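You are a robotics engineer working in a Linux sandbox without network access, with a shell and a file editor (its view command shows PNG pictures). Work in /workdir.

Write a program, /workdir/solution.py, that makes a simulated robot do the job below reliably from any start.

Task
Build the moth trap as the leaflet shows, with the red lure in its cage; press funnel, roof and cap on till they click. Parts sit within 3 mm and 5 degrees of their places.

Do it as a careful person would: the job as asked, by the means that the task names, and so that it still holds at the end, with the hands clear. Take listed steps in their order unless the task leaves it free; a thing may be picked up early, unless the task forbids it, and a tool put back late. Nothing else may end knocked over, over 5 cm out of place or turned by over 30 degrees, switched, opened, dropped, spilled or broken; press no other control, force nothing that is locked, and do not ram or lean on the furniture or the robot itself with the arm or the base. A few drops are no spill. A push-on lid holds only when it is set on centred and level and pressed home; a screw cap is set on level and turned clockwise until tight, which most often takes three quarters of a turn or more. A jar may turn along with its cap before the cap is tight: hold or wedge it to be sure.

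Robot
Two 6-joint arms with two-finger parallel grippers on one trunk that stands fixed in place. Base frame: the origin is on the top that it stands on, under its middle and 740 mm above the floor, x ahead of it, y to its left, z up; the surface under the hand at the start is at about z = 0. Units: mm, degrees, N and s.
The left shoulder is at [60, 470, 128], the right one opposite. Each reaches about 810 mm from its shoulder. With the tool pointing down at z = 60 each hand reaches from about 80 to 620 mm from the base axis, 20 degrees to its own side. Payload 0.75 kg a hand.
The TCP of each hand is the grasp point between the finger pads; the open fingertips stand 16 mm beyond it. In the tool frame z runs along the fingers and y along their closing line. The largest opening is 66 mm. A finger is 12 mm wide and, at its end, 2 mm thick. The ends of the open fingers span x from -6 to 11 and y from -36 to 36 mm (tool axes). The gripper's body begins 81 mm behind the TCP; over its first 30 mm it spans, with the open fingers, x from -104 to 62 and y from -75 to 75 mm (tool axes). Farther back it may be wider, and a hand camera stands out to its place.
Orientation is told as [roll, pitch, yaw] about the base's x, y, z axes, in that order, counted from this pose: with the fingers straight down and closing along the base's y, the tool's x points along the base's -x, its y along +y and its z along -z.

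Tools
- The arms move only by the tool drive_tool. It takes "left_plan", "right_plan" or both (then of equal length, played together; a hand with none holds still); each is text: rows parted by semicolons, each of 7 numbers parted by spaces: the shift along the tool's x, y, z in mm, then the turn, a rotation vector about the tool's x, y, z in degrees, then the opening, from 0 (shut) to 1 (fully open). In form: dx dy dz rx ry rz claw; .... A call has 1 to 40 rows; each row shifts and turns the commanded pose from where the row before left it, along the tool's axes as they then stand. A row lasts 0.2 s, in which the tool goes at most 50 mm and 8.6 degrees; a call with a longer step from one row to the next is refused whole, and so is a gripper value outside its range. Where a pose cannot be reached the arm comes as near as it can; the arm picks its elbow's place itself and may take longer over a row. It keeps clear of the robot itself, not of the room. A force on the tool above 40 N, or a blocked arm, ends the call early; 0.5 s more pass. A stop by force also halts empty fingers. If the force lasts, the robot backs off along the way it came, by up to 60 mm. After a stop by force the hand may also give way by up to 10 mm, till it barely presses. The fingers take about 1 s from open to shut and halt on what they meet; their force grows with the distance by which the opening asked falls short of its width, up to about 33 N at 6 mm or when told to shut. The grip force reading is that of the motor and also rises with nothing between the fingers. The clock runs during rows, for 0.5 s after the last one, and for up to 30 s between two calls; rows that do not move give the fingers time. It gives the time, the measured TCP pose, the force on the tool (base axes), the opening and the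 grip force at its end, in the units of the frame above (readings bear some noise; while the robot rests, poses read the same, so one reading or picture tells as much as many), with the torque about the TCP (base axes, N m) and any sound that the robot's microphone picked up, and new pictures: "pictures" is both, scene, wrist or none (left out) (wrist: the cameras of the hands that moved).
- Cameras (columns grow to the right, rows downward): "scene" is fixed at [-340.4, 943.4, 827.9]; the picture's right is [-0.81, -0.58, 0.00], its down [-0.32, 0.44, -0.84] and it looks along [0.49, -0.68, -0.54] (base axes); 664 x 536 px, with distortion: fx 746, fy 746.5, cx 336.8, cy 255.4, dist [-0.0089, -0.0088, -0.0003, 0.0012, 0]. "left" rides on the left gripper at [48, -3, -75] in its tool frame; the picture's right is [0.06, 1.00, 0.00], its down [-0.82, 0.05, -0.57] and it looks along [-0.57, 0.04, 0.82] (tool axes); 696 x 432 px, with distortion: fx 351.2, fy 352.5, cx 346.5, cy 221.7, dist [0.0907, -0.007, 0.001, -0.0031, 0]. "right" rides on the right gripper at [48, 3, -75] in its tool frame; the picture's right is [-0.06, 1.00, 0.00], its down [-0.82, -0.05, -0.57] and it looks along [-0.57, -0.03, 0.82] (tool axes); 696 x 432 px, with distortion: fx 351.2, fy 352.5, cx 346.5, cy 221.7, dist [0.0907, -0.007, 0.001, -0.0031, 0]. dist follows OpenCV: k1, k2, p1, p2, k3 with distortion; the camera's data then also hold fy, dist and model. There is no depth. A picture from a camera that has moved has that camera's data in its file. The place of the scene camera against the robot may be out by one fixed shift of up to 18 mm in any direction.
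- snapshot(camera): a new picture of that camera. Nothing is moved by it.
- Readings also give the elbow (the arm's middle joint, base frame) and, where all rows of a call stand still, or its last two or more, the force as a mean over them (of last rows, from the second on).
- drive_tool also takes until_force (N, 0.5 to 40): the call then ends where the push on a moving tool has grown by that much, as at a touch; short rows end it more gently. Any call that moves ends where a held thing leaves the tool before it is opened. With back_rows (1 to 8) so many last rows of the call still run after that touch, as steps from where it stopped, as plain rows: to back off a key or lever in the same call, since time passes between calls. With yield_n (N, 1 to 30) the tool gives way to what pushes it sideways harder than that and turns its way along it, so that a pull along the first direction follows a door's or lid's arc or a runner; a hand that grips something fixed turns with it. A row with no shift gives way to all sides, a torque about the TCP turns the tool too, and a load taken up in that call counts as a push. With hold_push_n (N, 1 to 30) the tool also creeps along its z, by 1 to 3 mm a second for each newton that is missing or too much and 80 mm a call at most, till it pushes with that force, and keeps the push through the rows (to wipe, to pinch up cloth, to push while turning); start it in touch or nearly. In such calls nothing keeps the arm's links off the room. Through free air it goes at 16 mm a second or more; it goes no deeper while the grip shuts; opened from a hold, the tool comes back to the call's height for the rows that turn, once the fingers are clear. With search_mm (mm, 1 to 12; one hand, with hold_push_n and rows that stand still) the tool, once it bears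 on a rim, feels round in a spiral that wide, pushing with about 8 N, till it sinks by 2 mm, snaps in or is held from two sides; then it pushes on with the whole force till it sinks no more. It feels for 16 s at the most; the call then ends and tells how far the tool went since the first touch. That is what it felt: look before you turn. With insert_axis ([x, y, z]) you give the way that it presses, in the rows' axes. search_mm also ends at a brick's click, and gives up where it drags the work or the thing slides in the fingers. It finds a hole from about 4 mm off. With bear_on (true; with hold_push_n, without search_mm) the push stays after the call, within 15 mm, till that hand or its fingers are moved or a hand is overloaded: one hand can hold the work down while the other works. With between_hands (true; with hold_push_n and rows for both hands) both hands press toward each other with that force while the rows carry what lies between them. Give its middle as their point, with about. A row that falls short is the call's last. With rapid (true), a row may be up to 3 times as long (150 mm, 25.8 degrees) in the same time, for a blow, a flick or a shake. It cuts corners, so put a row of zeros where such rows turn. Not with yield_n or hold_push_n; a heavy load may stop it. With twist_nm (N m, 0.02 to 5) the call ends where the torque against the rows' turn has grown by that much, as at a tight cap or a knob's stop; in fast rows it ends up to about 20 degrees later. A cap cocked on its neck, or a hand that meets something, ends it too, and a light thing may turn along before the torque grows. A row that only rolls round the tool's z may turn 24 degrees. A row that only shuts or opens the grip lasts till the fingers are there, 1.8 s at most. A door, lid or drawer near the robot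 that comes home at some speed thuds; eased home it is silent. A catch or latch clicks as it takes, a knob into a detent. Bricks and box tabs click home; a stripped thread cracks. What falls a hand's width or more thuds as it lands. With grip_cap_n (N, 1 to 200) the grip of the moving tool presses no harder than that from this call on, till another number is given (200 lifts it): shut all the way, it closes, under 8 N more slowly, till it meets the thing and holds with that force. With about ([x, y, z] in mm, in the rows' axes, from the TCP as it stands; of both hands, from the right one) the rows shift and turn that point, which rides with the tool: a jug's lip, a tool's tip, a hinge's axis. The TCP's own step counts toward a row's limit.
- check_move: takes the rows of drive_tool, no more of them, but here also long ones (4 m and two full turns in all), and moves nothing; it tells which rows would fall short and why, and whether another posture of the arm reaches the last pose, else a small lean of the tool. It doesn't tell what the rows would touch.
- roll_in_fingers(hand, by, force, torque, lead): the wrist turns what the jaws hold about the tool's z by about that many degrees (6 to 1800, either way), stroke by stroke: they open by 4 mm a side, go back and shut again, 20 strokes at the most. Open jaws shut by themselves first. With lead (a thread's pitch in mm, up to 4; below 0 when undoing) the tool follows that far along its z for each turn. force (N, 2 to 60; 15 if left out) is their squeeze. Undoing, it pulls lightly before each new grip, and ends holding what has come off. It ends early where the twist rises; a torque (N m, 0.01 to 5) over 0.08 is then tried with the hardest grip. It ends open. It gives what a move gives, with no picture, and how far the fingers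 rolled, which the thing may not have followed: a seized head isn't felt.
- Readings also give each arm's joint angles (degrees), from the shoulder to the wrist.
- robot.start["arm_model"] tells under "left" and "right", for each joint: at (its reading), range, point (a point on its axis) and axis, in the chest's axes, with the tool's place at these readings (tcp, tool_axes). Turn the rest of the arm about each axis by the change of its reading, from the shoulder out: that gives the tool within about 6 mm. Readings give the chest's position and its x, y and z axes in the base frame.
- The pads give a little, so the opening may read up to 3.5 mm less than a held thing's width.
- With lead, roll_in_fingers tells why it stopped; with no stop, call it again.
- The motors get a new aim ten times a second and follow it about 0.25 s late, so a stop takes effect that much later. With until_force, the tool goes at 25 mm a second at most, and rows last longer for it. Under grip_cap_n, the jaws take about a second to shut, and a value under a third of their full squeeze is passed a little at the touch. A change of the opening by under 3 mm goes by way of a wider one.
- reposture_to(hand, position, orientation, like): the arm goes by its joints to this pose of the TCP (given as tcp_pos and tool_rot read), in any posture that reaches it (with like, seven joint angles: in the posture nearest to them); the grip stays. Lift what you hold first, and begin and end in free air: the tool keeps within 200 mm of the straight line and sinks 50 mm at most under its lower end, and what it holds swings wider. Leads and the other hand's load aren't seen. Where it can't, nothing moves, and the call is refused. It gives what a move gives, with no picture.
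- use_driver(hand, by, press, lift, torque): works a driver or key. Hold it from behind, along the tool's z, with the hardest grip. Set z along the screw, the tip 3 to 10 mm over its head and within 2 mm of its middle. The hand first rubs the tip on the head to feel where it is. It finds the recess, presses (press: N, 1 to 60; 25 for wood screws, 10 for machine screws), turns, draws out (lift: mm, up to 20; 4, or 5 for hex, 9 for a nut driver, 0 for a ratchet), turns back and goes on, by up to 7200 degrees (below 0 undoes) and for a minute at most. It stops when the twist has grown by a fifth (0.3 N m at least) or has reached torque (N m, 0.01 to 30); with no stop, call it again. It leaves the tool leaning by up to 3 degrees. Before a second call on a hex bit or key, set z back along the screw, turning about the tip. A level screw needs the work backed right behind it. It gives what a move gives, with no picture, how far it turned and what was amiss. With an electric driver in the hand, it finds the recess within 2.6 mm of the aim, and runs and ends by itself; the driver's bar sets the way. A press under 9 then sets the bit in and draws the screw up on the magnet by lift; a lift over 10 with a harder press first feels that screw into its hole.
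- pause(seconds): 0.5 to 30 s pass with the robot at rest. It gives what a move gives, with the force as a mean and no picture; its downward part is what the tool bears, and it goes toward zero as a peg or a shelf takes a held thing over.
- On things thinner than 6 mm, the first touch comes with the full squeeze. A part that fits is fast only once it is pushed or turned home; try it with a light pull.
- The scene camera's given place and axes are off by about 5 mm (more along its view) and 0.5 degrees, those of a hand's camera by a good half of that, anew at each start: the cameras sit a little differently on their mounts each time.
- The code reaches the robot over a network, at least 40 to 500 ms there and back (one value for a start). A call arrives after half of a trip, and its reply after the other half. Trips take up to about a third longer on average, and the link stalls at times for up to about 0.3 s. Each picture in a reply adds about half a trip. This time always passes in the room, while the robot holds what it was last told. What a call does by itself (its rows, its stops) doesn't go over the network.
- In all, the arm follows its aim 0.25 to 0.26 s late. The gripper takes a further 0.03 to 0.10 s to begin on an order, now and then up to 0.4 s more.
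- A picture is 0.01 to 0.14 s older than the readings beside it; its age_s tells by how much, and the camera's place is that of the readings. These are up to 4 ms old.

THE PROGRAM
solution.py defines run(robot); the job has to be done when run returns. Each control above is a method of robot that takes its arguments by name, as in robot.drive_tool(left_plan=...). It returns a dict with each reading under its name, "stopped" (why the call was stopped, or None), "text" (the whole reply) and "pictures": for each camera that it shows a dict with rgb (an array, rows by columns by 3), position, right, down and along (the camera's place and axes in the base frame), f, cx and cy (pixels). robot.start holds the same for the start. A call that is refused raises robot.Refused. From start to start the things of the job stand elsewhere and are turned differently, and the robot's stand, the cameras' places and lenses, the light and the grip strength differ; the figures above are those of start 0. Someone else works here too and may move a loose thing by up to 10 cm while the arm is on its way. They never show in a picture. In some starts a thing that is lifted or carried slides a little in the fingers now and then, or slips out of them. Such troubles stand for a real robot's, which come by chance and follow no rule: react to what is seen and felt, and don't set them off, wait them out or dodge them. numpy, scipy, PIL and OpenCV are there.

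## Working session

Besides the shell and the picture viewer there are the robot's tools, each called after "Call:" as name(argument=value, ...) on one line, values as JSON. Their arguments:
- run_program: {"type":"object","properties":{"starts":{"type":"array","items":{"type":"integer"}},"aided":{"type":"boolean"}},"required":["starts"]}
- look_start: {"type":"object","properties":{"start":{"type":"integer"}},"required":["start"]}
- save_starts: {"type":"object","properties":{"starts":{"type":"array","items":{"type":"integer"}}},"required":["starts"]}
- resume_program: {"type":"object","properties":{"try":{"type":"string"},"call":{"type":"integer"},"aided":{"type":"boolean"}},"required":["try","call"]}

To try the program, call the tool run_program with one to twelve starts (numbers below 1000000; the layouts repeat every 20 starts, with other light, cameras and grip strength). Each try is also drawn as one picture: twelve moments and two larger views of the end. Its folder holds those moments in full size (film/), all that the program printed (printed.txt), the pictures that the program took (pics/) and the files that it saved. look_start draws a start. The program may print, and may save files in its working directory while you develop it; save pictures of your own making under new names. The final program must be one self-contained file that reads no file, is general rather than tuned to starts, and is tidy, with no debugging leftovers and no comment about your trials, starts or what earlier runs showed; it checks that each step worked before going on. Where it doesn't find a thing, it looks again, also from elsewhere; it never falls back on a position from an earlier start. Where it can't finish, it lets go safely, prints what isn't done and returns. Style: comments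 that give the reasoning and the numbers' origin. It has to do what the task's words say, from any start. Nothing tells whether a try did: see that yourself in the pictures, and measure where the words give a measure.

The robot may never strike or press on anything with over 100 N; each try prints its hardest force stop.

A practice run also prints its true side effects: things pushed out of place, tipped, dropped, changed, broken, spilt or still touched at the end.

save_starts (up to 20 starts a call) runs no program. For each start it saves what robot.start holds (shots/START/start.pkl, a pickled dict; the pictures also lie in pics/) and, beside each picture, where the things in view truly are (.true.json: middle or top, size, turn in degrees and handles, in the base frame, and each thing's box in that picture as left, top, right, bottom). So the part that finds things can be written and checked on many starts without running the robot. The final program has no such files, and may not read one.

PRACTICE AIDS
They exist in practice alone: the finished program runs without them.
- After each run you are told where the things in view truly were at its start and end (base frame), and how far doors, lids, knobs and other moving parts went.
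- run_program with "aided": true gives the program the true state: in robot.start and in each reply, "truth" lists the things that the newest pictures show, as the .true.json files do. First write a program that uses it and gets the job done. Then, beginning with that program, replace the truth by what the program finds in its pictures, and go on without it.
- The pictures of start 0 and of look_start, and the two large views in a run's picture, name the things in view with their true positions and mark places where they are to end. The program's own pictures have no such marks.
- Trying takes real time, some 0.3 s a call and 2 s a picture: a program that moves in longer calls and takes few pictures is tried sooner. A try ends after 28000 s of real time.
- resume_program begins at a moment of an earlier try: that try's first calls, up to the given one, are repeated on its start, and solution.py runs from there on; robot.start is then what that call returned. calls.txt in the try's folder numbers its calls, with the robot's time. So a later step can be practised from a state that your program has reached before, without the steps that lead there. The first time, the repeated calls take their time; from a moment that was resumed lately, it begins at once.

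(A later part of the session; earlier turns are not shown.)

```bash
cd /workdir; wc -l dev/src/*.py; cat dev/src/f_job.py
```

```text
   310 dev/src/a_base.py
   433 dev/src/b_view.py
   310 dev/src/c_world.py
   345 dev/src/d_arm.py
   145 dev/src/e_plan.py
   505 dev/src/f_job.py
  2048 total


# ----------------------------------------------------------------------------
# The job
# ----------------------------------------------------------------------------

def mirrored(side, position, heading, lean):
    """A tool pose that is given for the left arm, for either."""
    return tool_pose(np.multiply(position, [1, -SENSE[side], 1]), -SENSE[side] * heading, lean)


class Job:
    def __init__(self, robot):
        self.robot, self.world = robot, World(robot.start)
        self.arms = {side: Arm(robot, self.world, side) for side in SIDES}
        self.to_fit = list(SEATS)

    def other(self, arm):
        return self.arms[other_side(arm.side)]

    # ---- looking ----

    def park(self, *arms):
        """High up on the arm's own side, with its camera on the middle of the table."""
        for first in arms or self.arms.values():
            for arm in (first, self.other(first), first):   # the other one may have to make way
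                rest = mirrored(arm.side, [190, 330, 340], -55, 20)
                arm.claw = float(not arm.held)
                path = [] if norm(between(arm.tool, rest)) < 25 else arm.route(rest)
                if path:
                    arm.move(*path)
                if arm is first and path is not None:
                    break

    def overview(self):
        return self.world.see("scene", self.robot.snapshot(camera="scene")["pictures"]["scene"])

    def survey(self):
        """Looks the table over from above the leaflet's height, which also calibrates the arms."""
        for camera in ("scene", *SIDES):
            self.world.see(camera, self.robot.start["pictures"][camera])
        for arm in self.arms.values():
            room = Room(self.world, arm.side)
            arm.move(*[tool for tool in climb(arm.side, arm.tool, lambda tool: room.clearance(tool, OPENING))
                       if tool[2, 3] < 350])
        views = []
        for arm in (self.arms["right"], self.arms["left"]):
            for position, heading, lean in (([300, 200, 340], -50, 15), ([170, 200, 340], -110, 0),
                                            ([200, 200, 340], 10, 25), ([190, 330, 340], -55, 20)):
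                arm.travel(mirrored(arm.side, position, heading, lean))
                arm.look()
                views.append(arm.view)
        self.world.leaflet = find_leaflet([*views, self.overview()], self.world.places())

    def known(self, name):
        return name in self.world.parent and self.world.chain(name)[-1] not in self.world.lost

    def free_arms(self, spot):
        """The nearer first."""
        return sorted((arm for arm in self.arms.values() if not arm.held),
                      key=lambda arm: norm(spot - SHOULDER[arm.side]))

    def find(self, name):
        """Unless the part's place is known, looks for it: first where it was, then everywhere."""
        if self.known(name):
            return
        near = self.world.place(name)[:3, 3] * [1, 1, 0] if name in self.world.parent else 250 * X_AXIS
        self.park()
        self.overview()
        spots = sorted(grid([60, 260, 460], [-330, -110, 110, 330], [0]), key=lambda spot: norm(spot - near))
        for turns, slopes_down in (([0, 30, -30], [70, 55]), ([-50, 50, 0], [50, 80])):
            for spot in [near, *spots]:
                if self.known(name):
                    return
                arm = self.free_arms(spot)[0]
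                self.park(self.other(arm))
                for tool in islice(arm.viewpoints(spot, 120, [380, 440, 320], slopes_down, turns), 1):
                    arm.look_from(tool)
        if not self.known(name):
            raise Missing(f"the {name} is nowhere to be seen")

    def inspect(self, name):
        """Looks at a part from near by till it is seen to stand still."""
        shape = SHAPES[name]
        for turn in (0, 35, -35, 70, -70):
            self.find(name)
            target = apply(self.world.place(name), shape.middle)
            for arm in self.free_arms(target):
                tool = next(arm.viewpoints(target, shape.radius + shape.height / 2,
                                           [240, 300, 360], [60, 75, 45], [turn]), None)
                if tool is not None:
                    verdict = arm.look_from(tool).get(name)
                    if verdict == "seen" or verdict == "moved" and arm.look().get(name) == "seen":
                        return
                    if turn:
                        self.world.lost.add(self.world.chain(name)[-1])
                    break
        raise Trouble(f"there is no good view of the {name}")

    # ---- taking and putting down ----

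    def carrier(self, name):
        """What comes along when this part is lifted: the whole trap if it is fitted, else itself."""
        return name if name in self.to_fit else "pot"

    def take(self, name, plan):
        """Grips a part as plan() advises and lifts it. Returns the arm, or None if there is no plan."""
        world, width, root = self.world, HOLDS[name].width, self.carrier(name)
        for attempt in range(4):
            self.find(name)
            if attempt or tilt(world.place(name)) > 45:
                self.inspect(name)
            grasp = plan()
            print("   plan", name, grasp and (round(grasp.cost, 1), grasp.side, round(tilt(grasp.tool @ pose(turn=FINGERS_DOWN))), round(tilt(world.place(name))), grasp.opening))  # DEV
            if grasp is None:
                return None
            world.grasps[grasp.side].append(grasp.tool)
            arm = self.arms[grasp.side]
            self.park(self.other(arm))
            if self.reach_for(arm, name, grasp):
                arm.rise(0)
                arm.set_claw(0)
                # The pads give by up to 3.5 mm; the pot's rim is only 4 mm thick.
                if max(width - 5, 1.5) < arm.gap < width + 4:
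                    world.put(root, arm.side, inv(arm.tool) @ world.place(root), spread_of(1.5, 4, 3))
                    arm.handle = name
                    arm.rise(HOVER)
                    arm.look()
                    return arm
                print(f"The fingers missed the {name}.")
                arm.set_claw(grasp.opening)
            arm.rise(grasp.tool[2, 3] + 2 * HOVER - arm.tool[2, 3])
            arm.claw = 1.0
        raise Trouble(f"the {name} could not be gripped")

    def reach_for(self, arm, name, grasp):
        """Brings the open fingers round a part, looking on the way whether it is still there."""
        hold = inv(self.world.place(name)) @ grasp.tool

        def goal(height=0):
            return raised(self.world.place(name) @ hold, height)

        arm.claw = 1.0
        arm.travel(goal(2 * HOVER))
        self.world.loosen(self.carrier(name), spread_of(1.5, 1, 1))
        first = arm.look().get(name)    # from up here a hand that leans far looks over the part
        if first not in ("seen", "hidden") or norm(between(goal(), grasp.tool)) > 10:
            return False
        arm.claw = grasp.opening / OPENING
        arm.settle(goal(HOVER), 2)
        second = arm.look().get(name)
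        if second != "seen" and (first, second) != ("seen", "there") or norm(between(goal(), grasp.tool)) > 10:
            return False
        if not arm.settle(goal(3), 2) or arm.look().get(name) in ("moved", "gone"):
            return False
        near = arm.settle(goal(), 1.2)
        if near and name == "roof" and arm.push < TOUCH:
            arm.dip(goal(-3)[2, 3])     # its boss is low, so the fingertips go on till they touch
        print("   grip", near, between(goal(), arm.tool), arm.push)  # DEV
        return near

    def let_go(self, arm, parent, relative, spread):
        """Takes the push off, opens the fingers a little and draws the hand up."""
        arm.rise(0)
        self.world.put(arm.held, parent, relative, spread)
        width = arm.gap
        for _ in range(3):
            arm.set_claw(min(width + RELEASE, OPENING))
            if arm.gap > width + RELEASE / 2:
                break
            # The fingertips are caught in an opening, as in the cage's mouth, and would lift it.
            arm.set_claw(max(width - 4, 0))
            arm.rise(6)
        arm.rise(2 * HOVER)
        arm.set_claw(OPENING)

    def put_down(self, arm, stands):
        """Sets what the hand holds on the table, in the first of these poses that it can reach."""
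        world, root = self.world, arm.held
        self.measure_held(arm, arm.handle)
        room = Room(world, arm.side, alone=True)
        for stand in stands:
            cost, turn = best_turn_at(room, arm.handle, stand, world.relative(root), (0, HOVER))
            if cost < 15:
                break
        else:
            raise Trouble(f"there is no place to put the {root} down")

        def goal(height):
            return raised(stand @ pose(turn=rot(turn * UP)) @ inv(world.relative(root)), height)

        arm.travel(goal(HOVER))
        world.loosen(root, spread_of(1.5, 2, 2))
        arm.look()
        arm.settle(goal(POISE), 2)
        for depth in (3, 6, 9, 12):     # till the table stops it
            arm.dip(goal(-depth)[2, 3])
            if arm.push > TOUCH or arm.tool[2, 3] > goal(5 - depth)[2, 3]:
                break
        print("   put", depth, between(goal(0), arm.tool), arm.push)  # DEV
        self.let_go(arm, None, SHAPES[root].settled(world.place(root)), spread_of(4, 1, 4))
        arm.look()

    def measure_held(self, arm, name):
        """How the part hangs in the fingers, seen by the other hand if this one can't tell."""
        other, target = self.other(arm), apply(self.world.place(name), SHAPES[name].middle)
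        if arm.look().get(name) not in MEASURED:
            for tool in islice(other.viewpoints(target, SHAPES[name].radius + 40, [280, 340, 420, 520],
                                                [35, 50], [0, 30, -30]), 2):
                if other.look_from(tool).get(name) in MEASURED:
                    break
        self.park(other)

    def stands(self, root, side):
        """Poses on free spots of the table, the best first: upright, and on its side if it has toppled."""
        world, shape = self.world, SHAPES[root]
        place, joined = world.place(root), world.stack(root)
        others = {name: at for name, at in world.places().items() if name not in joined}
        radius = SHAPES["roof" if root == "pot" else root].radius
        turns = [rot(bearing(place[:3, 0]) * UP)] * (tilt(place) < 135)
        if tilt(place) > 45:
            turns += [rot(turn * UP) @ rot(shape.rest_tilts[1] * Y_AXIS) for turn in range(0, 360, 45)]
        # The trap belongs between the arms; loose parts on the given side of it, well away.
        favourite, ample = ([270, 0], 70) if root == "pot" else ([260, -200 * SENSE[side]], 110)
        rated, spots = [], []
        for spot in grid(np.arange(120, 461, 20), np.arange(-340, 341, 20)):
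            room = elbow_room(world, spot, radius, others)
            if room > 12:
                rated.append((norm((spot - favourite) * [0.5, 1]) - 2 * min(room, ample), spot))
        for _, spot in sorted(rated, key=lambda item: item[0]):
            if all(norm(spot - other) > 45 for other in spots):
                spots.append(spot)
                yield from (shape.grounded(turn, spot) for turn in turns)

    def rearrange(self, root, to_fit, gain=0):
        """Carries a loose part, or the trap, to where these parts are easier to fit by at least gain.

        Tells whether it did.
        """
        world = self.world
        joined, places = world.stack(root), world.places()
        now, options = cost_of_rest(world, to_fit, places), []
        if now < gain + 2:
            return False
        stands = self.stands(root, self.free_arms(places[root][:3, 3])[0].side)
        for stand in islice(stands, 4 if tilt(places[root]) < 45 else 18):
            after = {part: stand @ inv(places[root]) @ places[part] for part in joined}
            options.append((cost_of_rest(world, to_fit, {**places, **after}), stand))
        # The trap is carried by its topmost part that is fast.
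        handle = [part for part in SHAPES if part == root
                  or part in joined and part not in (*SMALL, *self.to_fit)][-1]
        for cost, stand in sorted(options, key=lambda option: option[0]):
            if cost >= now - gain:
                break

            def plan():
                places = world.places()
                rest = {part: place for part, place in places.items() if part not in joined}
                return best_grasp(world, handle, places, lambda side, tool: best_turn_at(
                    Room(world, side, rest, alone=True), handle, stand, inv(tool) @ places[root], (0, HOVER))[0])

            print("   rearrange", handle, round(now, 1), round(cost, 1), stand[:3, 3], stand[:3, 2])  # DEV
            arm = self.take(handle, plan)
            if arm:
                self.put_down(arm, chain([stand], self.stands(root, arm.side)))
                return True
        return False

    # ---- fitting ----

    def sight(self, arm, name, slack):
        """Looks with both hands till it is sure where the held part is against its seat.

        Since the last look, part and trap may have shifted by about slack.
        """
        world, seat, other = self.world, SEATS[name], self.other(arm)
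        world.loosen(name, spread_of(slack, slack, slack))
        world.loosen("pot", spread_of(slack, slack, slack))
        trap = world.place("pot")
        looks = [arm.look(), other.look()] if other.watches == name else [arm.look()]
        target = apply(world.place(seat.base), (seat.height + seat.entry + 10) * UP)
        views = other.viewpoints(target, 90, [230, 270, 320, 400, 500], [33, 22, 45], [35, -35, 0, 60, -60, 18, -18])
        for tool in chain(islice(views, 4), [None]):
            sure = len(looks) > 1 and world.shows(looks[-1], "pot") and world.doubt(name, seat.base) < 0.6
            if sure or "pot" in world.lost or norm(between(trap, world.place("pot"))[:3]) > 15:
                break
            if tool is None:
                looks.append(self.overview().verdicts)
            else:
                looks.append(other.look_from(tool))
                other.watches = name
        if not any(world.shows(verdicts, "pot") for verdicts in looks):
            world.lost.add("pot")
        print("   doubt", round(world.doubt(name, seat.base), 2), between(ORIGIN, world.relative(name)))  # DEV
        return "pot" not in world.lost and world.doubt(name, seat.base) < 1.5

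    def line_up(self, arm, name):
        """Holds the part over its seat. Returns the seat's pose on its base, and the hand's goal."""
        world, seat = self.world, SEATS[name]
        for _ in range(4):
            self.find("pot")
            turn = seating(world, arm.side, name, world.places(), world.relative(name))[1]
            if turn is None:
                raise Trouble(f"the {name} can't be brought to its seat as it is held")
            home = pose(seat.height * UP, rot(turn * UP))

            def goal(height=0):
                return raised(world.place(seat.base) @ home @ inv(world.relative(name)), height)

            before = goal()
            if norm(between(arm.tool, goal(seat.entry + HOVER))) > 25:
                self.park(self.other(arm))
            arm.travel(goal(seat.entry + HOVER))
            if self.sight(arm, name, 1.5) and norm(between(before, goal())) < 15:
                return home, goal
            print("   again", between(before, goal()))  # DEV
        raise Trouble(f"the {name} could not be lined up with its seat")

    def enter(self, arm, name, goal):
        """Dips the part into its opening. Where it meets the rim, it looks again and tries beside that."""
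        seat = SEATS[name]
        for offset in np.vstack([np.zeros((2, 3)), ring(1.1, 0, 5)[[0, 2, 4, 1, 3]]]):
            before = goal()
            arm.settle(goal(seat.entry + POISE), 2)
            if not self.sight(arm, name, 0.6) or norm(between(before, goal())) > 8:
                return False
            feet = apply(self.world.relative(name), POSTS if name == "roof" else np.zeros((1, 3)))
            arm.take_aim(pose(offset) @ goal(seat.entry), feet, 0.45)
            rim = goal(seat.entry)[2, 3]
            for depth in (5.5, 7.5, 9.5, 11.5):
                arm.dip(rim - depth)
                print("   dip", depth, round(rim - arm.tool[2, 3], 1), between(goal(), arm.tool)[:2], arm.push, arm.heard)  # DEV
                if arm.tool[2, 3] < rim - 3:     # well beyond the error of the rim's height
                    return True
                if arm.push > 2 * TOUCH:
                    break
            arm.rise(rim + POISE - arm.tool[2, 3])
        return False

    def drive_home(self, arm, name, goal):
        """Lowers the part to where it is let go, or presses till it clicks. Tells whether that worked."""
        seat = SEATS[name]
        if seat.release:
            if arm.tool[2, 3] > goal(seat.release + 2)[2, 3]:
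                arm.press(goal(seat.release), np.zeros(3), 0)
            return True
        # The clicks take 5 to 15 N, and the robot stops at 40.
        for force in (0, 5, 10, 15, 20, 25):
            if "snap" in arm.heard or arm.tool[2, 3] < goal(-4)[2, 3] or arm.push > 28:
                break
            arm.press(goal(), self.world.relative(name)[:3, 3], force)
            print("   press", force, between(goal(), arm.tool), arm.reply[arm.side + "_ft_force"], arm.heard)  # DEV
        return "snap" in arm.heard

    def insert(self, arm, name):
        """Puts the held part into its seat and lets go. Returns the seat's pose on its base."""
        seat = SEATS[name]
        for _ in range(3):
            home, goal = self.line_up(arm, name)
            arm.heard = ""
            if self.enter(arm, name, goal) and self.drive_home(arm, name, goal):
                self.let_go(arm, seat.base, home, spread_of(2, 2, 2))
                self.world.loosen("pot", spread_of(2, 1, 2))
                return home
            print(f"The {name} did not go in.")
            arm.rise(goal(seat.entry + HOVER)[2, 3] - arm.tool[2, 3])
        raise Trouble(f"the {name} does not go into its seat")

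    def lure_shows(self, arm):
        """Whether red shows down in the cage; None if no hand gets a view into it."""
        shows = None
        for watcher in (arm, self.other(arm)):
            mouth = self.world.place("cage") @ pose(SHAPES["cage"].height * UP)
            # The lure shows from up to 28 degrees off the cage's axis.
            for tool in islice(watcher.viewpoints(mouth[:3, 3], 15, [125, 170], [84, 76, 95, 104],
                                                  [0, 50, -50, 100, -100, 155, -155]), 2):
                self.park(self.other(watcher))
                if watcher.look_from(tool):
                    bore = np.vstack([ring(radius, SHAPES["cage"].height, 4 * radius) for radius in range(1, 10)])
                    seen = watcher.view.evidence(watcher.view.project(apply(self.world.place("cage"), bore)), RED, 50)
                    print("   red", round((seen == RED).mean(), 2), round((seen >= 0).mean(), 2))  # DEV
                    if (seen == RED).mean() > 0.08:
                        return True
                    shows = False
        return shows

    def check(self, arm, name, home, guided):
        """Whether a part that has left the fingers is fitted. If it isn't even in sight, it is lost.

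        guided tells that the hand took it into its opening and, if it clicks, through its click.
        """
        world, seat, other = self.world, SEATS[name], self.other(arm)
        verdicts = [arm.look().get(name), other.look().get(name)]
        target = apply(world.place(name), SHAPES[name].height * UP)
        for tool in islice(other.viewpoints(target, 90, [230, 300], [45, 33], [0, 35, -35]), 3):
            if name == "lure" or set(verdicts) & set(MEASURED):
                break
            verdicts.append(other.look_from(tool).get(name))
        seen = self.lure_shows(arm) if name == "lure" else set(verdicts) & set(MEASURED)
        off = between(home, world.relative(name))
        print("   seated", verdicts, off)  # DEV
        # A click is proof enough unless a picture speaks against it; so is a lure let go inside the bore.
        proven = seen or guided and seen is None if seat.release else guided
        fitted = proven and (name == "lure" or norm(off[:3]) < 3 and norm(off[3:5]) < 5)
        if fitted:
            world.put(name, seat.base, home, spread_of(0.2, 0.1, 0.2))
            self.to_fit.remove(name)
        elif not seen:
            self.lose(name)
        return fitted

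    def fit(self, name):
        world = self.world
        self.find("pot")
        for _ in range(3):
            arm = self.take(name, lambda: plan_fitting(world, name, world.places()))
            if arm:
                break
            # No hand can bring it straight to its seat: it, the trap or a neighbour has to move.
            movable = sorted(["pot", *self.to_fit], key=lambda part: norm((world.place(part) - world.place(name))[:2, 3]))
            if not any(self.rearrange(part, [name]) for part in movable):
                break
        if not arm:
            raise Trouble(f"there is no way to bring the {name} to its seat")
        home = self.insert(arm, name)
        if not self.check(arm, name, home, True):
            raise Trouble(f"the {name} is not in its seat")

    def lose(self, name):
        """Until it is seen again, the part is taken to lie on the table below its last place."""
        self.world.put(name, None, SHAPES[name].settled(self.world.place(name)), spread_of(20, 1, 20))
        self.world.lost.add(name)

    def after_slip(self, arm):
        """A part that slips out over its seat may stay on the trap, or even fall into place."""
        world, name, home = self.world, arm.held, None
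        if name == self.to_fit[0]:
            seat = SEATS[name]
            over = inv(world.place(seat.base)) @ world.place(name)
            if norm(over[:2, 3]) < 30:
                home = pose(seat.height * UP, rot(bearing(over[:3, 0]) * UP))
                world.put(name, seat.base, home, spread_of(6, 5, 5))
        if home is None:
            self.lose(name)
        arm.set_claw(OPENING)
        arm.rise(HOVER)
        if home is None:
            arm.look()
        else:
            self.check(arm, name, home, False)

    def recover(self):
        """Empties the hands after a step that failed."""
        for arm in self.arms.values():
            if arm.slipped:
                self.after_slip(arm)
            elif arm.held:
                self.put_down(arm, self.stands(arm.held, arm.side))
        self.park()

    def abandon(self):
        """Where a load can't be taken to a free spot, it is lowered onto whatever is under it."""
        for arm in self.arms.values():
            while arm.held and arm.push < TOUCH and arm.tool[2, 3] > 15:
                arm.press(raised(arm.tool, -8), np.zeros(3), 0)
            if arm.held:
                self.let_go(arm, None, self.world.place(arm.held), spread_of(20, 1, 20))
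        self.park()

    def assemble(self):
        if self.world.leaflet is None:
            self.survey()
        self.recover()
        for name in SHAPES:
            self.find(name)
        if len(self.to_fit) == len(SEATS):
            self.rearrange("pot", self.to_fit, gain=4)
        while self.to_fit:
            print("STEP", self.to_fit[0])  # DEV
            self.fit(self.to_fit[0])
        self.park()

    def tries(self, step, count):
        """Repeats a step that meets trouble. Tells whether it got through."""
        for _ in range(count):
            try:
                step()
                return True
            except (Trouble, self.robot.Refused) as trouble:
                print(f"Trouble: {trouble}.")
                if isinstance(trouble, Missing):
                    break
        return False

    def build(self):
        if self.tries(self.assemble, 10):
            print("The trap is built.")
            return
        self.tries(self.recover, 3)
        self.tries(self.abandon, 2)
        print("Not fitted:", ", ".join(self.to_fit) or "nothing")


def run(robot):
    Job(robot).build()
```

```bash
cd /workdir; cat dev/src/a_base.py; cat dev/src/e_plan.py
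```

```text
from collections import namedtuple
from itertools import chain, islice

import cv2
import numpy as np
from scipy.spatial.distance import cdist

SIDES = ("left", "right")
X_AXIS, Y_AXIS, UP = np.eye(3)
ORIGIN = np.eye(4)


# ----------------------------------------------------------------------------
# Poses: 4 x 4 matrices, in mm; angles in degrees
# ----------------------------------------------------------------------------

def rot(vector):
    return cv2.Rodrigues(np.radians(np.asarray(vector, float)))[0]


def rotvec(matrix):
    return np.degrees(cv2.Rodrigues(np.ascontiguousarray(matrix))[0].ravel())


def pose(position=(0, 0, 0), turn=ORIGIN[:3, :3]):
    result = ORIGIN.copy()
    result[:3, :3], result[:3, 3] = turn, position
    return result


def inv(frame):
    return pose(-frame[:3, :3].T @ frame[:3, 3], frame[:3, :3].T)


def apply(frame, points):
    return np.asarray(points, float) @ frame[:3, :3].T + frame[:3, 3]


def nudged(frame, step):
    """The frame shifted by step[:3] and turned by step[3:] about its own origin (outer axes)."""
    return pose(frame[:3, 3] + step[:3], rot(step[3:]) @ frame[:3, :3])


def between(start, end):
    """The step for which nudged(start, step) is end."""
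    return np.r_[end[:3, 3] - start[:3, 3], rotvec(end[:3, :3] @ start[:3, :3].T)]


def raised(frame, height):
    return pose(frame[:3, 3] + height * UP, frame[:3, :3])


def norm(vector):
    return float(np.sqrt(np.dot(vector, vector)))


def wrap(angle, period=360):
    return (angle + period / 2) % period - period / 2


def bearing(vector):
    return float(np.degrees(np.arctan2(vector[1], vector[0])))


def outward(angle):
    return rot(angle * UP)[:, 0]


def tilt(frame):
    return float(np.degrees(np.arccos(np.clip(frame[2, 2], -1, 1))))


def ring(radius, height, count, phase=0.0):
    angle = np.radians(phase) + np.arange(count) * 2 * np.pi / count
    return np.c_[radius * np.cos(angle), radius * np.sin(angle), np.full(count, float(height))]


def grid(*axes):
    return np.stack(np.meshgrid(*axes, indexing="ij"), -1).reshape(-1, len(axes)).astype(float)


# ----------------------------------------------------------------------------
# The parts. All are turned shapes; the figures are measured from close
# pictures, with z = 0 at the foot of the upright part.
# ----------------------------------------------------------------------------

TABLE, WHITE, YELLOW, GREEN, RED, BLACK, OTHER = range(7)


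class Solid:
    """An outline of (radius, z, sharp) corners, spun about an upright axis.

    It runs outward along the underside, up the outside and back over the top.
    Corners marked sharp show as crisp circles in a picture.
    """

    def __init__(self, colour, outline, at=(0, 0, 0)):
        self.colour, self.at = colour, np.array(at, float)
        self.r, self.z, self.sharp = np.array(outline, float).T
        dr, self.dz = np.diff(self.r), np.diff(self.z)
        # The light comes from above: faces that look up are bright, those in a hole are dark.
        self.shade = (-dr - 0.3 * (self.dz < 0) * abs(self.dz)) / np.hypot(dr, self.dz)
        self.dz = np.where(self.dz == 0, 1e-3, self.dz)
        self.slope = dr / self.dz

    def hit(self, eye, rays):
        """Where along each ray the solid is first met, and the shade of that face."""
        eye = eye - self.at
        a0, a1 = self.r[:-1] + self.slope * (eye[2] - self.z[:-1]), self.slope * rays[:, 2:]
        a = (rays[:, :2] ** 2).sum(1)[:, None] - a1 ** 2
        b = (rays[:, :2] @ eye[:2])[:, None] - a0 * a1
        with np.errstate(all="ignore"):
            root = np.sqrt(b * b - a * (eye[:2] @ eye[:2] - a0 ** 2))
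            t = np.stack([(-b - root) / a, (-b + root) / a])
            along = (eye[2] + t * rays[:, 2:] - self.z[:-1]) / self.dz
            t = np.where((along >= 0) & (along <= 1) & (t > 0), t, np.inf).min(0)
        return t.min(1), self.shade[t.argmin(1)]

    def distance(self, points):
        """From the surface; below zero inside."""
        points = points - self.at
        r, z = np.hypot(points[:, :1], points[:, 1:2]) - self.r[:-1], points[:, 2:] - self.z[:-1]
        dr = np.diff(self.r)
        along = np.clip((r * dr + z * self.dz) / (dr ** 2 + self.dz ** 2), 0, 1)
        crossings = ((z / self.dz >= 0) & (z / self.dz < 1) & (r < self.slope * z)).sum(1)
        return np.hypot(r - along * dr, z - along * self.dz).min(1) * (1 - 2 * (crossings % 2))

    def edges(self, eye, spacing):
        """Points and tangents of the sharp circles and of the side contours seen from eye."""
        points, tangents = [np.zeros((0, 3))], [np.zeros((0, 3))]
        for r, z in zip(self.r[self.sharp > 0], self.z[self.sharp > 0]):
            unit = ring(1, 0, int(np.clip(2 * np.pi * r / spacing, 12, 160)))
            points.append(r * unit + z * UP)
            tangents.append(np.cross(UP, unit))
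        eye = eye - self.at
        for r, z, dz, slope in zip(self.r, self.z, self.dz, self.slope):
            cosine = (r + slope * (eye[2] - z)) / max(norm(eye[:2]), 1e-6)
            if dz > 4 and abs(cosine) < 0.97:
                rise = np.linspace(0, dz, int(np.clip(dz / spacing, 2, 30)) + 2)[1:-1, None]
                for sign in (-1, 1):
                    unit = outward(bearing(eye) + sign * np.degrees(np.arccos(cosine)))
                    points.append((r + slope * rise) * unit + (z + rise) * UP)
                    tangents.append(np.tile(slope * unit + UP, (len(rise), 1)))
        return np.vstack(points) + self.at, np.vstack(tangents)


class Shape:
    def __init__(self, *solids):
        self.solids, self.colour = solids, solids[0].colour
        self.radius = solids[0].r.max()
        self.height = max(solid.z.max() for solid in solids)
        self.middle = self.height / 2 * UP
        self.hull = np.vstack([ring(r, z, int(6 + r / 4)) + solid.at for solid in solids
                               for r, z in zip(solid.r, solid.z) if r > 0])
        body = np.vstack([ring(r, z, 10) for r, z in zip(solids[0].r, solids[0].z) if r > 0.6 * self.radius])
        self.core = body.mean(0) + 0.8 * (body - body.mean(0))      # well inside any outline
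        # On its side it lies so that its middle is lowest.
        self.rest_tilts = 0, min(range(80, 91), key=lambda angle: apply(
            self.grounded(rot(angle * Y_AXIS)), self.middle)[2]), 180

    def grounded(self, turn, spot=(0, 0)):
        """The pose with this turn in which it touches the table, its middle over the spot."""
        solid = self.solids[0]
        lowest = min((solid.z * turn[2, 2] - solid.r * norm(turn[2, :2])).min(), (self.hull @ turn[2]).min())
        return pose([*(spot[:2] - (turn @ self.middle)[:2]), -lowest], turn)

    def settled(self, place, spot=None):
        """The pose in which it comes to rest from about this one: standing, lying or upside down."""
        change = min((angle - tilt(place) for angle in self.rest_tilts), key=abs)
        turn = rot(change * outward(bearing(place[:3, 2]) + 90)) @ place[:3, :3]
        return self.grounded(turn, apply(place, self.middle) if spot is None else spot)

    def distance(self, balls):
        """Of the nearest ball. Beyond 25 mm the enclosing cylinder stands in for the shape."""
        beyond = np.maximum(np.c_[np.hypot(balls[:, 0], balls[:, 1]) - self.radius,
                                  abs(balls[:, 2] - self.height / 2) - self.height / 2], 0)
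        away = np.hypot(*beyond.T) - balls[:, 3]
        near = balls[away < 25]
        if not len(near):
            return away.min()
        return min(25, *[(solid.distance(near[:, :3]) - near[:, 3]).min() for solid in self.solids])


POST_CIRCLE = 57.0
POSTS = ring(POST_CIRCLE, 0, 4, 45)
SHAPES = {
    "pot": Shape(Solid(WHITE, [(0, 0, 0), (51.8, 0, 1), (63.5, 93, 0), (65.1, 93, 1), (65.1, 105, 1),
                               (60.7, 105, 1), (49, 3, 0), (0, 3, 0)])),
    "funnel": Shape(Solid(YELLOW, [(16, 0, 0), (58.4, 0, 1), (58.4, 8, 0), (65, 8, 1), (65, 35.5, 1),
                                   (51, 35.5, 1), (16, 0.9, 1), (16, 0, 0)]),
                    *[Solid(YELLOW, [(6, 35.5, 0), (6, 78, 1), (3.2, 78, 0), (3.2, 85, 0),
                                     (2, 86.8, 1), (0, 87.5, 0)], at) for at in POSTS]),
    "roof": Shape(Solid(GREEN, [(12.1, 5.6, 0), (78, 5.6, 1), (78, 12.6, 1), (21, 19.6, 1), (21, 31.7, 1),
                                (15.8, 31.7, 0), (15.8, 40, 1), (12.1, 40, 1), (12.1, 5.6, 0)]),
                  *[Solid(YELLOW, [(4.8, 15.5, 0), (4.8, 16.3, 1), (0, 16.4, 0)], at) for at in POSTS],
                  *[Solid(GREEN, [(0, 0, 0), (7, 0, 0), (7, 5.6, 0)], at) for at in POSTS]),
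    "cap": Shape(Solid(WHITE, [(0, 23, 0), (17.3, 23, 0), (17.3, 0, 1), (20.9, 0, 1), (20.9, 25.5, 1),
                               (0, 25.5, 0)])),
    "cage": Shape(Solid(BLACK, [(0, 0, 0), (9.4, 0, 1), (11.4, 2, 1), (11.4, 40, 0), (15.5, 40, 1),
                                (15.5, 42, 1), (11.4, 42, 0), (11.4, 53, 1), (9.4, 53, 1), (9.4, 2, 0), (0, 2, 0)])),
    "lure": Shape(Solid(RED, [(0, 0, 0), (6.45, 0, 1), (6.45, 21.2, 1), (0, 21.2, 0)])),
}
SMALL = ("cage", "lure", "cap")     # these may topple, and fit between the fingers in any pose


# ----------------------------------------------------------------------------
# The robot. Link lengths and joint ranges are those of robot.start["arm_model"].
# ----------------------------------------------------------------------------

SHOULDER = {"left": np.array([60, 470, 128.0]), "right": np.array([60, -470, 128.0])}
SENSE = {"left": -1, "right": 1}            # the arms' turning joints count in mirrored senses
UPPER_ARM, FOREARM, HAND = np.array([60, 0, 300.0]), 300.0, 200.0
JOINT_RANGE = np.array([[-175, -104, 2, -175, -105, -175], [175, 70, 178, 175, 126, 175]])
FINGERS_DOWN = np.diag([-1.0, 1, -1])
OPENING = 66.0
TIP = np.array([2.5, 0, 16.0])              # middle of the fingertips, tool frame


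def tool_pose(position, heading, lean=0.0):
    """Fingers closing level, leaning from straight down toward the heading; the camera is behind."""
    return pose(position, rot(heading * UP) @ rot(-lean * Y_AXIS) @ FINGERS_DOWN)


def forward(side, joints, stretch=(0, 0)):
    """Elbow, wrist and tool pose at these joint angles."""
    sense = SENSE[side]
    turn = rot(sense * joints[0] * UP) @ rot(joints[1] * Y_AXIS)
    elbow = SHOULDER[side] + turn @ (UPPER_ARM + stretch[0] * UP)
    turn = turn @ rot(joints[2] * Y_AXIS)
    wrist = elbow + (FOREARM + stretch[1]) * turn[:, 2]
    turn = turn @ rot(sense * joints[3] * UP) @ rot(joints[4] * Y_AXIS) @ rot(sense * joints[5] * UP)
    return elbow, wrist, pose(wrist + HAND * turn[:, 2], turn)


def inverse(side, tool):
    """Joint angles for a tool pose (elbow up, wrist bent down), or None beyond the reach."""
    reach = tool[:3, 3] - HAND * tool[:3, 2] - SHOULDER[side]
    upper, span = norm(UPPER_ARM), norm(reach)
    if not 100 < span < upper + FOREARM:
        return None
    waist = bearing(reach)
    kink = np.degrees(np.arctan2(UPPER_ARM[0], UPPER_ARM[2]))
    bend = np.degrees(np.arccos((span ** 2 - upper ** 2 - FOREARM ** 2) / (2 * upper * FOREARM)))
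    lift = np.degrees(np.arccos((span ** 2 + upper ** 2 - FOREARM ** 2) / (2 * upper * span)))
    shoulder = np.degrees(np.arctan2(norm(reach[:2]), reach[2])) - lift - kink
    rest = (rot(waist * UP) @ rot((shoulder + bend + kink) * Y_AXIS)).T @ tool[:3, :3]
    return np.array([SENSE[side] * waist, shoulder, bend + kink, SENSE[side] * bearing(rest[:, 2]),
                     tilt(rest), SENSE[side] * bearing([-rest[2, 0], rest[2, 1]])])


def rod(start, end, radius):
    """A row of balls (x, y, z, radius) that fills a capsule."""
    count = int(norm(np.subtract(end, start)) / radius) + 2
    return np.c_[np.linspace(start, end, count), np.full(count, float(radius))]


def moved(frame, balls):
    return np.c_[apply(frame, balls[:, :3]), balls[:, 3]]


# The gripper's body is the box given for it, and the wrist behind that.
GRIPPER_BODY = np.vstack([
    np.c_[grid(np.linspace(-89, 47, 7), np.linspace(-60, 60, 6), [-96, -125]), np.full(84, 16.0)],
    rod([0, 0, -140], [0, 0, -200], 45)])
# The mast between the arms leans back from its foot; each arm stands on a wide plate.
MAST = np.vstack([rod([0, 0, 10], [0, 0, 50], 55), rod([0, 0, 70], [-130, 0, 560], 28)])
ARM_FEET = {side: np.vstack([np.c_[ring(75, 0, 12) + at * [1, 1, 0], np.full(12, 32.0)],
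                             rod(at * [1, 1, 0.2], at, 65)]) for side, at in SHOULDER.items()}


def finger_balls():
    """One finger, with its pad at y = 0. It is a wedge, 2 mm thick and 11 mm wide at its tip."""
    balls = []
    for back in (2, 7, 14, 24, 37, 53, 72):
        half_thick, half_wide = min(1 + 0.19 * back, 13), 5.5 + 0.3 * back
        balls += [(TIP[0] + x, half_thick, TIP[2] - back, 1.2 * half_thick)
                  for x in np.linspace(-1, 1, 3) * (half_wide - half_thick)]
    return np.array(balls)


FINGER = finger_balls()


def hand_balls(gap):
    """Fingers and body, tool frame."""
    return np.vstack([FINGER + gap / 2 * np.eye(4)[1], (FINGER + gap / 2 * np.eye(4)[1]) * [1, -1, 1, 1],
                      GRIPPER_BODY])


def arm_balls(side, joints, tool, gap):
    """Hand, forearm and upper arm."""
    elbow, wrist, _ = forward(side, joints)
    return [moved(tool, hand_balls(gap)), rod(wrist, elbow, 38), rod(elbow, SHOULDER[side], 42)]


# The leaflet is a sheet of 420 by 300 mm that leans back by 28 degrees from the front edge of its
# foot. Its frame stands in the middle of that edge, with x pointing back.
LEAFLET_HALF_WIDTH, LEAFLET_TOP, LEAFLET_DEPTH = 210.0, np.array([141, 0, 265.0]), 193.0
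LEAFLET_DOUBT = 6.0     # it is measured more coarsely than the parts
LEAFLET_BALLS = np.vstack([rod(along * reach - 200 * Y_AXIS, along * reach + 200 * Y_AXIS, 22)
                           for reach in (LEAFLET_TOP, LEAFLET_DEPTH * X_AXIS)
                           for along in np.linspace(0.06, 0.97, 10)])


def leaflet_distance(points):
    """From the wedge that the sheet and its foot fill, in the leaflet's frame."""
    face = points @ np.cross(LEAFLET_TOP, Y_AXIS) / norm(LEAFLET_TOP)
    beyond = np.c_[np.maximum(face, points[:, 2] - LEAFLET_TOP[2]),
                   abs(points[:, 1]) - LEAFLET_HALF_WIDTH, points[:, 0] - LEAFLET_DEPTH]
    return np.linalg.norm(np.maximum(beyond, 0), axis=1) + np.minimum(beyond.max(1), 0)


# ----------------------------------------------------------------------------
# How the parts are held and where they go
# ----------------------------------------------------------------------------

# The spot that the pads pinch: its distance from the part's axis, its height and the part's width there;
# and how far the fingertips reach past it. The pot is taken by its rim, the funnel by a post, the roof
# by its boss and the cage by its collar.
Hold = namedtuple("Hold", "radius height width depth")
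HOLDS = {"pot": Hold(63, 98, 4.4, 10), "funnel": Hold(POST_CIRCLE, 58, 12, 10), "roof": Hold(0, 26.5, 42, 5),
         "cage": Hold(0, 41, 31, 11), "lure": Hold(0, 18, 13, 5), "cap": Hold(0, 17, 42, 9)}

# In the leaflet's order: what a part sits on and how high; how far above that it enters its tight fit;
# and how far above that it is let go, as the fingers can't follow. Parts that click go all the way.
Seat = namedtuple("Seat", "base height entry release")
SEATS = {"funnel": Seat("pot", 97, 8, 0), "roof": Seat("funnel", 78, 9.5, 0),
         "cage": Seat("roof", 0, 40, 16), "lure": Seat("cage", 2, 51, 46), "cap": Seat("roof", 32, 10, 0)}
HOVER = 30.0        # the height over a part or its entry from which the hand comes straight down
RELEASE = 14.0      # by how much the fingers open to let go

Grasp = namedtuple("Grasp", "cost side tool opening")


def awkwardness(side, tool):
    """Zero for a hand that leans away from its shoulder by 20 degrees, which suits both the table
    and the top of the trap; it grows with a turned wrist and a stretched elbow."""
    joints = inverse(side, tool)
    if not within_range(joints, 4):
        return np.inf
    easy = tool_pose(tool[:3, 3], radial(side, tool[:3, 3]), 20)
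    turn = rotvec(easy[:3, :3].T @ tool[:3, :3])
    return norm(turn * [1 / 15, 1 / 12, 1 / 40]) + max(50 - joints[2], 0) / 10


def tightness(clearance, least, ample):
    return np.inf if clearance < least else 4 * max(ample - clearance, 0) / (ample - least)


def grips(name, place):
    """Tool poses that hold the part. The gripper's body clears the table at leans of -40 to 50 degrees."""
    hold, lying = HOLDS[name], 45 < tilt(place) < 135
    pad = TIP - hold.depth * UP
    turns = bearing(place[:3, 2]) + np.array([0, 180]) if lying else np.arange(0, 360, 15)
    for turn, lean in grid(turns, np.arange(-10 if tilt(place) < 45 else -40, 51, 10)):
        tool = tool_pose([0, 0, 0], turn, lean)
        if tilt(place) < 45:
            tool = pose(turn=place[:3, :3]) @ tool
        # Rim and posts are pinched from inside and outside, so that the pads bear the overhang.
        for angle in (turn + 90, turn - 90) if hold.radius else (0,):
            if name == "funnel":
                if abs(wrap(angle - 45, 90)) > 30:
                    continue
                angle -= wrap(angle - 45, 90)
            tool[:3, 3] = apply(place, hold.radius * outward(angle) + hold.height * UP) - tool[:3, :3] @ pad
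            lowest = (apply(tool, FINGER[:, :3])[:, 2] - FINGER[:, 3]).min()
            yield raised(tool, max(1 - lowest, 0))


def best_grasp(world, name, places, afterward):
    """The best way to take a part, or None; afterward(side, tool) is the cost of what follows."""
    def repeats(side, tool):    # a grasp is needed again only if it has failed, so others gain on it
        return sum(norm(between(earlier, tool)) < 20 for earlier in world.grasps[side])

    options = sorted(((awkwardness(side, tool) + 2 * repeats(side, tool), side, tool)
                      for tool in grips(name, places[name]) for side in SIDES), key=lambda option: option[0])
    rest = {other: place for other, place in places.items() if other != name}
    rooms = {side: Room(world, side, rest, alone=True) for side in SIDES}
    best, later = Grasp(20, None, None, 0), {}
    for cost, side, tool in options:
        if cost > best.cost:
            break
        # Grasps that differ only by a turn about the part's axis lead on alike, but for the roof.
        held = inv(tool) @ places[name]
        kind = (side, *np.round(held[:3, 2:].ravel(), 1), round(held[1, 0], 2) * (name == "roof"))
        for opening in sorted({OPENING, min(HOLDS[name].width + 18, OPENING)}, reverse=True):
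            total = cost + (opening < OPENING) + later.get(kind, 0)
            free = np.inf
            for height in (0, HOVER, 2 * HOVER):
                if total + tightness(free, 3, 18) < best.cost:
                    # The table's height is known best: 3 mm over it do as well as 18 from the rest.
                    free = min(free, rooms[side].clearance(raised(tool, height), opening, floor=-15))
            total += tightness(free, 3, 18)
            if total < best.cost and SHAPES[name].distance(moved(inv(held), hand_balls(opening))) > 0.5:
                if kind not in later:
                    later[kind] = afterward(side, tool)
                    total += later[kind]
                if total < best.cost:
                    best = Grasp(total, side, tool, opening)
    return best if best.side else None


def best_turn_at(room, name, goal, held, heights, four_ways=False):
    """Cost and turn about the goal's axis with which the hand best brings a part there.

    held is the part's pose in the tool frame; the hand must be free at both heights over the goal.
    """
    options = []
    # One of the free turns lays the fingers' closing line along the goal's y, which is level.
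    for turn in range(0, 360, 90) if four_ways else np.arange(90, 450, 15) - bearing(held[1, :3]):
        tools = [raised(goal @ pose(turn=rot(turn * UP)), height) @ inv(held) for height in heights]
        options.append((max(awkwardness(room.side, tool) for tool in tools), turn, tools))
    best, width = (np.inf, None), HOLDS[name].width
    for cost, turn, (low, high) in sorted(options, key=lambda option: option[0]):
        if cost >= best[0]:
            break
        cost += tightness(room.clearance(high, width), 5, 15) + tightness(
            min(room.clearance(low, gap, floor=-2) for gap in (width, width + RELEASE)), 0.5, 3)
        if cost < best[0]:
            best = cost, turn
    return best


def seating(world, side, name, places, held):
    """Cost and turn for putting a held part in its seat. The roof fits in four turns only."""
    seat = SEATS[name]
    room = Room(world, side, {other: place for other, place in places.items() if other != name}, alone=True)
    return best_turn_at(room, name, places[seat.base] @ pose(seat.height * UP), held,
                        (seat.release, seat.entry + HOVER), name == "roof")


def plan_fitting(world, name, places):
    """The best grasp with which a part can go straight into its seat, or None."""
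    return best_grasp(world, name, places, lambda side, tool: seating(
        world, side, name, places, inv(tool) @ places[name])[0])


def cost_of_rest(world, names, places):
    """Of fitting these parts one after the other, with the trap growing where it stands."""
    places, total = dict(places), 0
    for name in names:
        grasp = plan_fitting(world, name, places)
        if grasp is None:
            return np.inf
        total += grasp.cost
        places[name] = places[SEATS[name].base] @ pose(SEATS[name].height * UP)
    return total


def elbow_room(world, spot, radius, places):
    """How far a disc on the table stands from the other things."""
    room = Room(world, SIDES[0], {}, alone=True)
    fixed = room.distance(np.array([[*spot, 0, radius]]), floor=-np.inf)
    return min([fixed] + [norm(apply(place, SHAPES[name].middle)[:2] - spot) - radius - SHAPES[name].radius
                          for name, place in places.items()])
```

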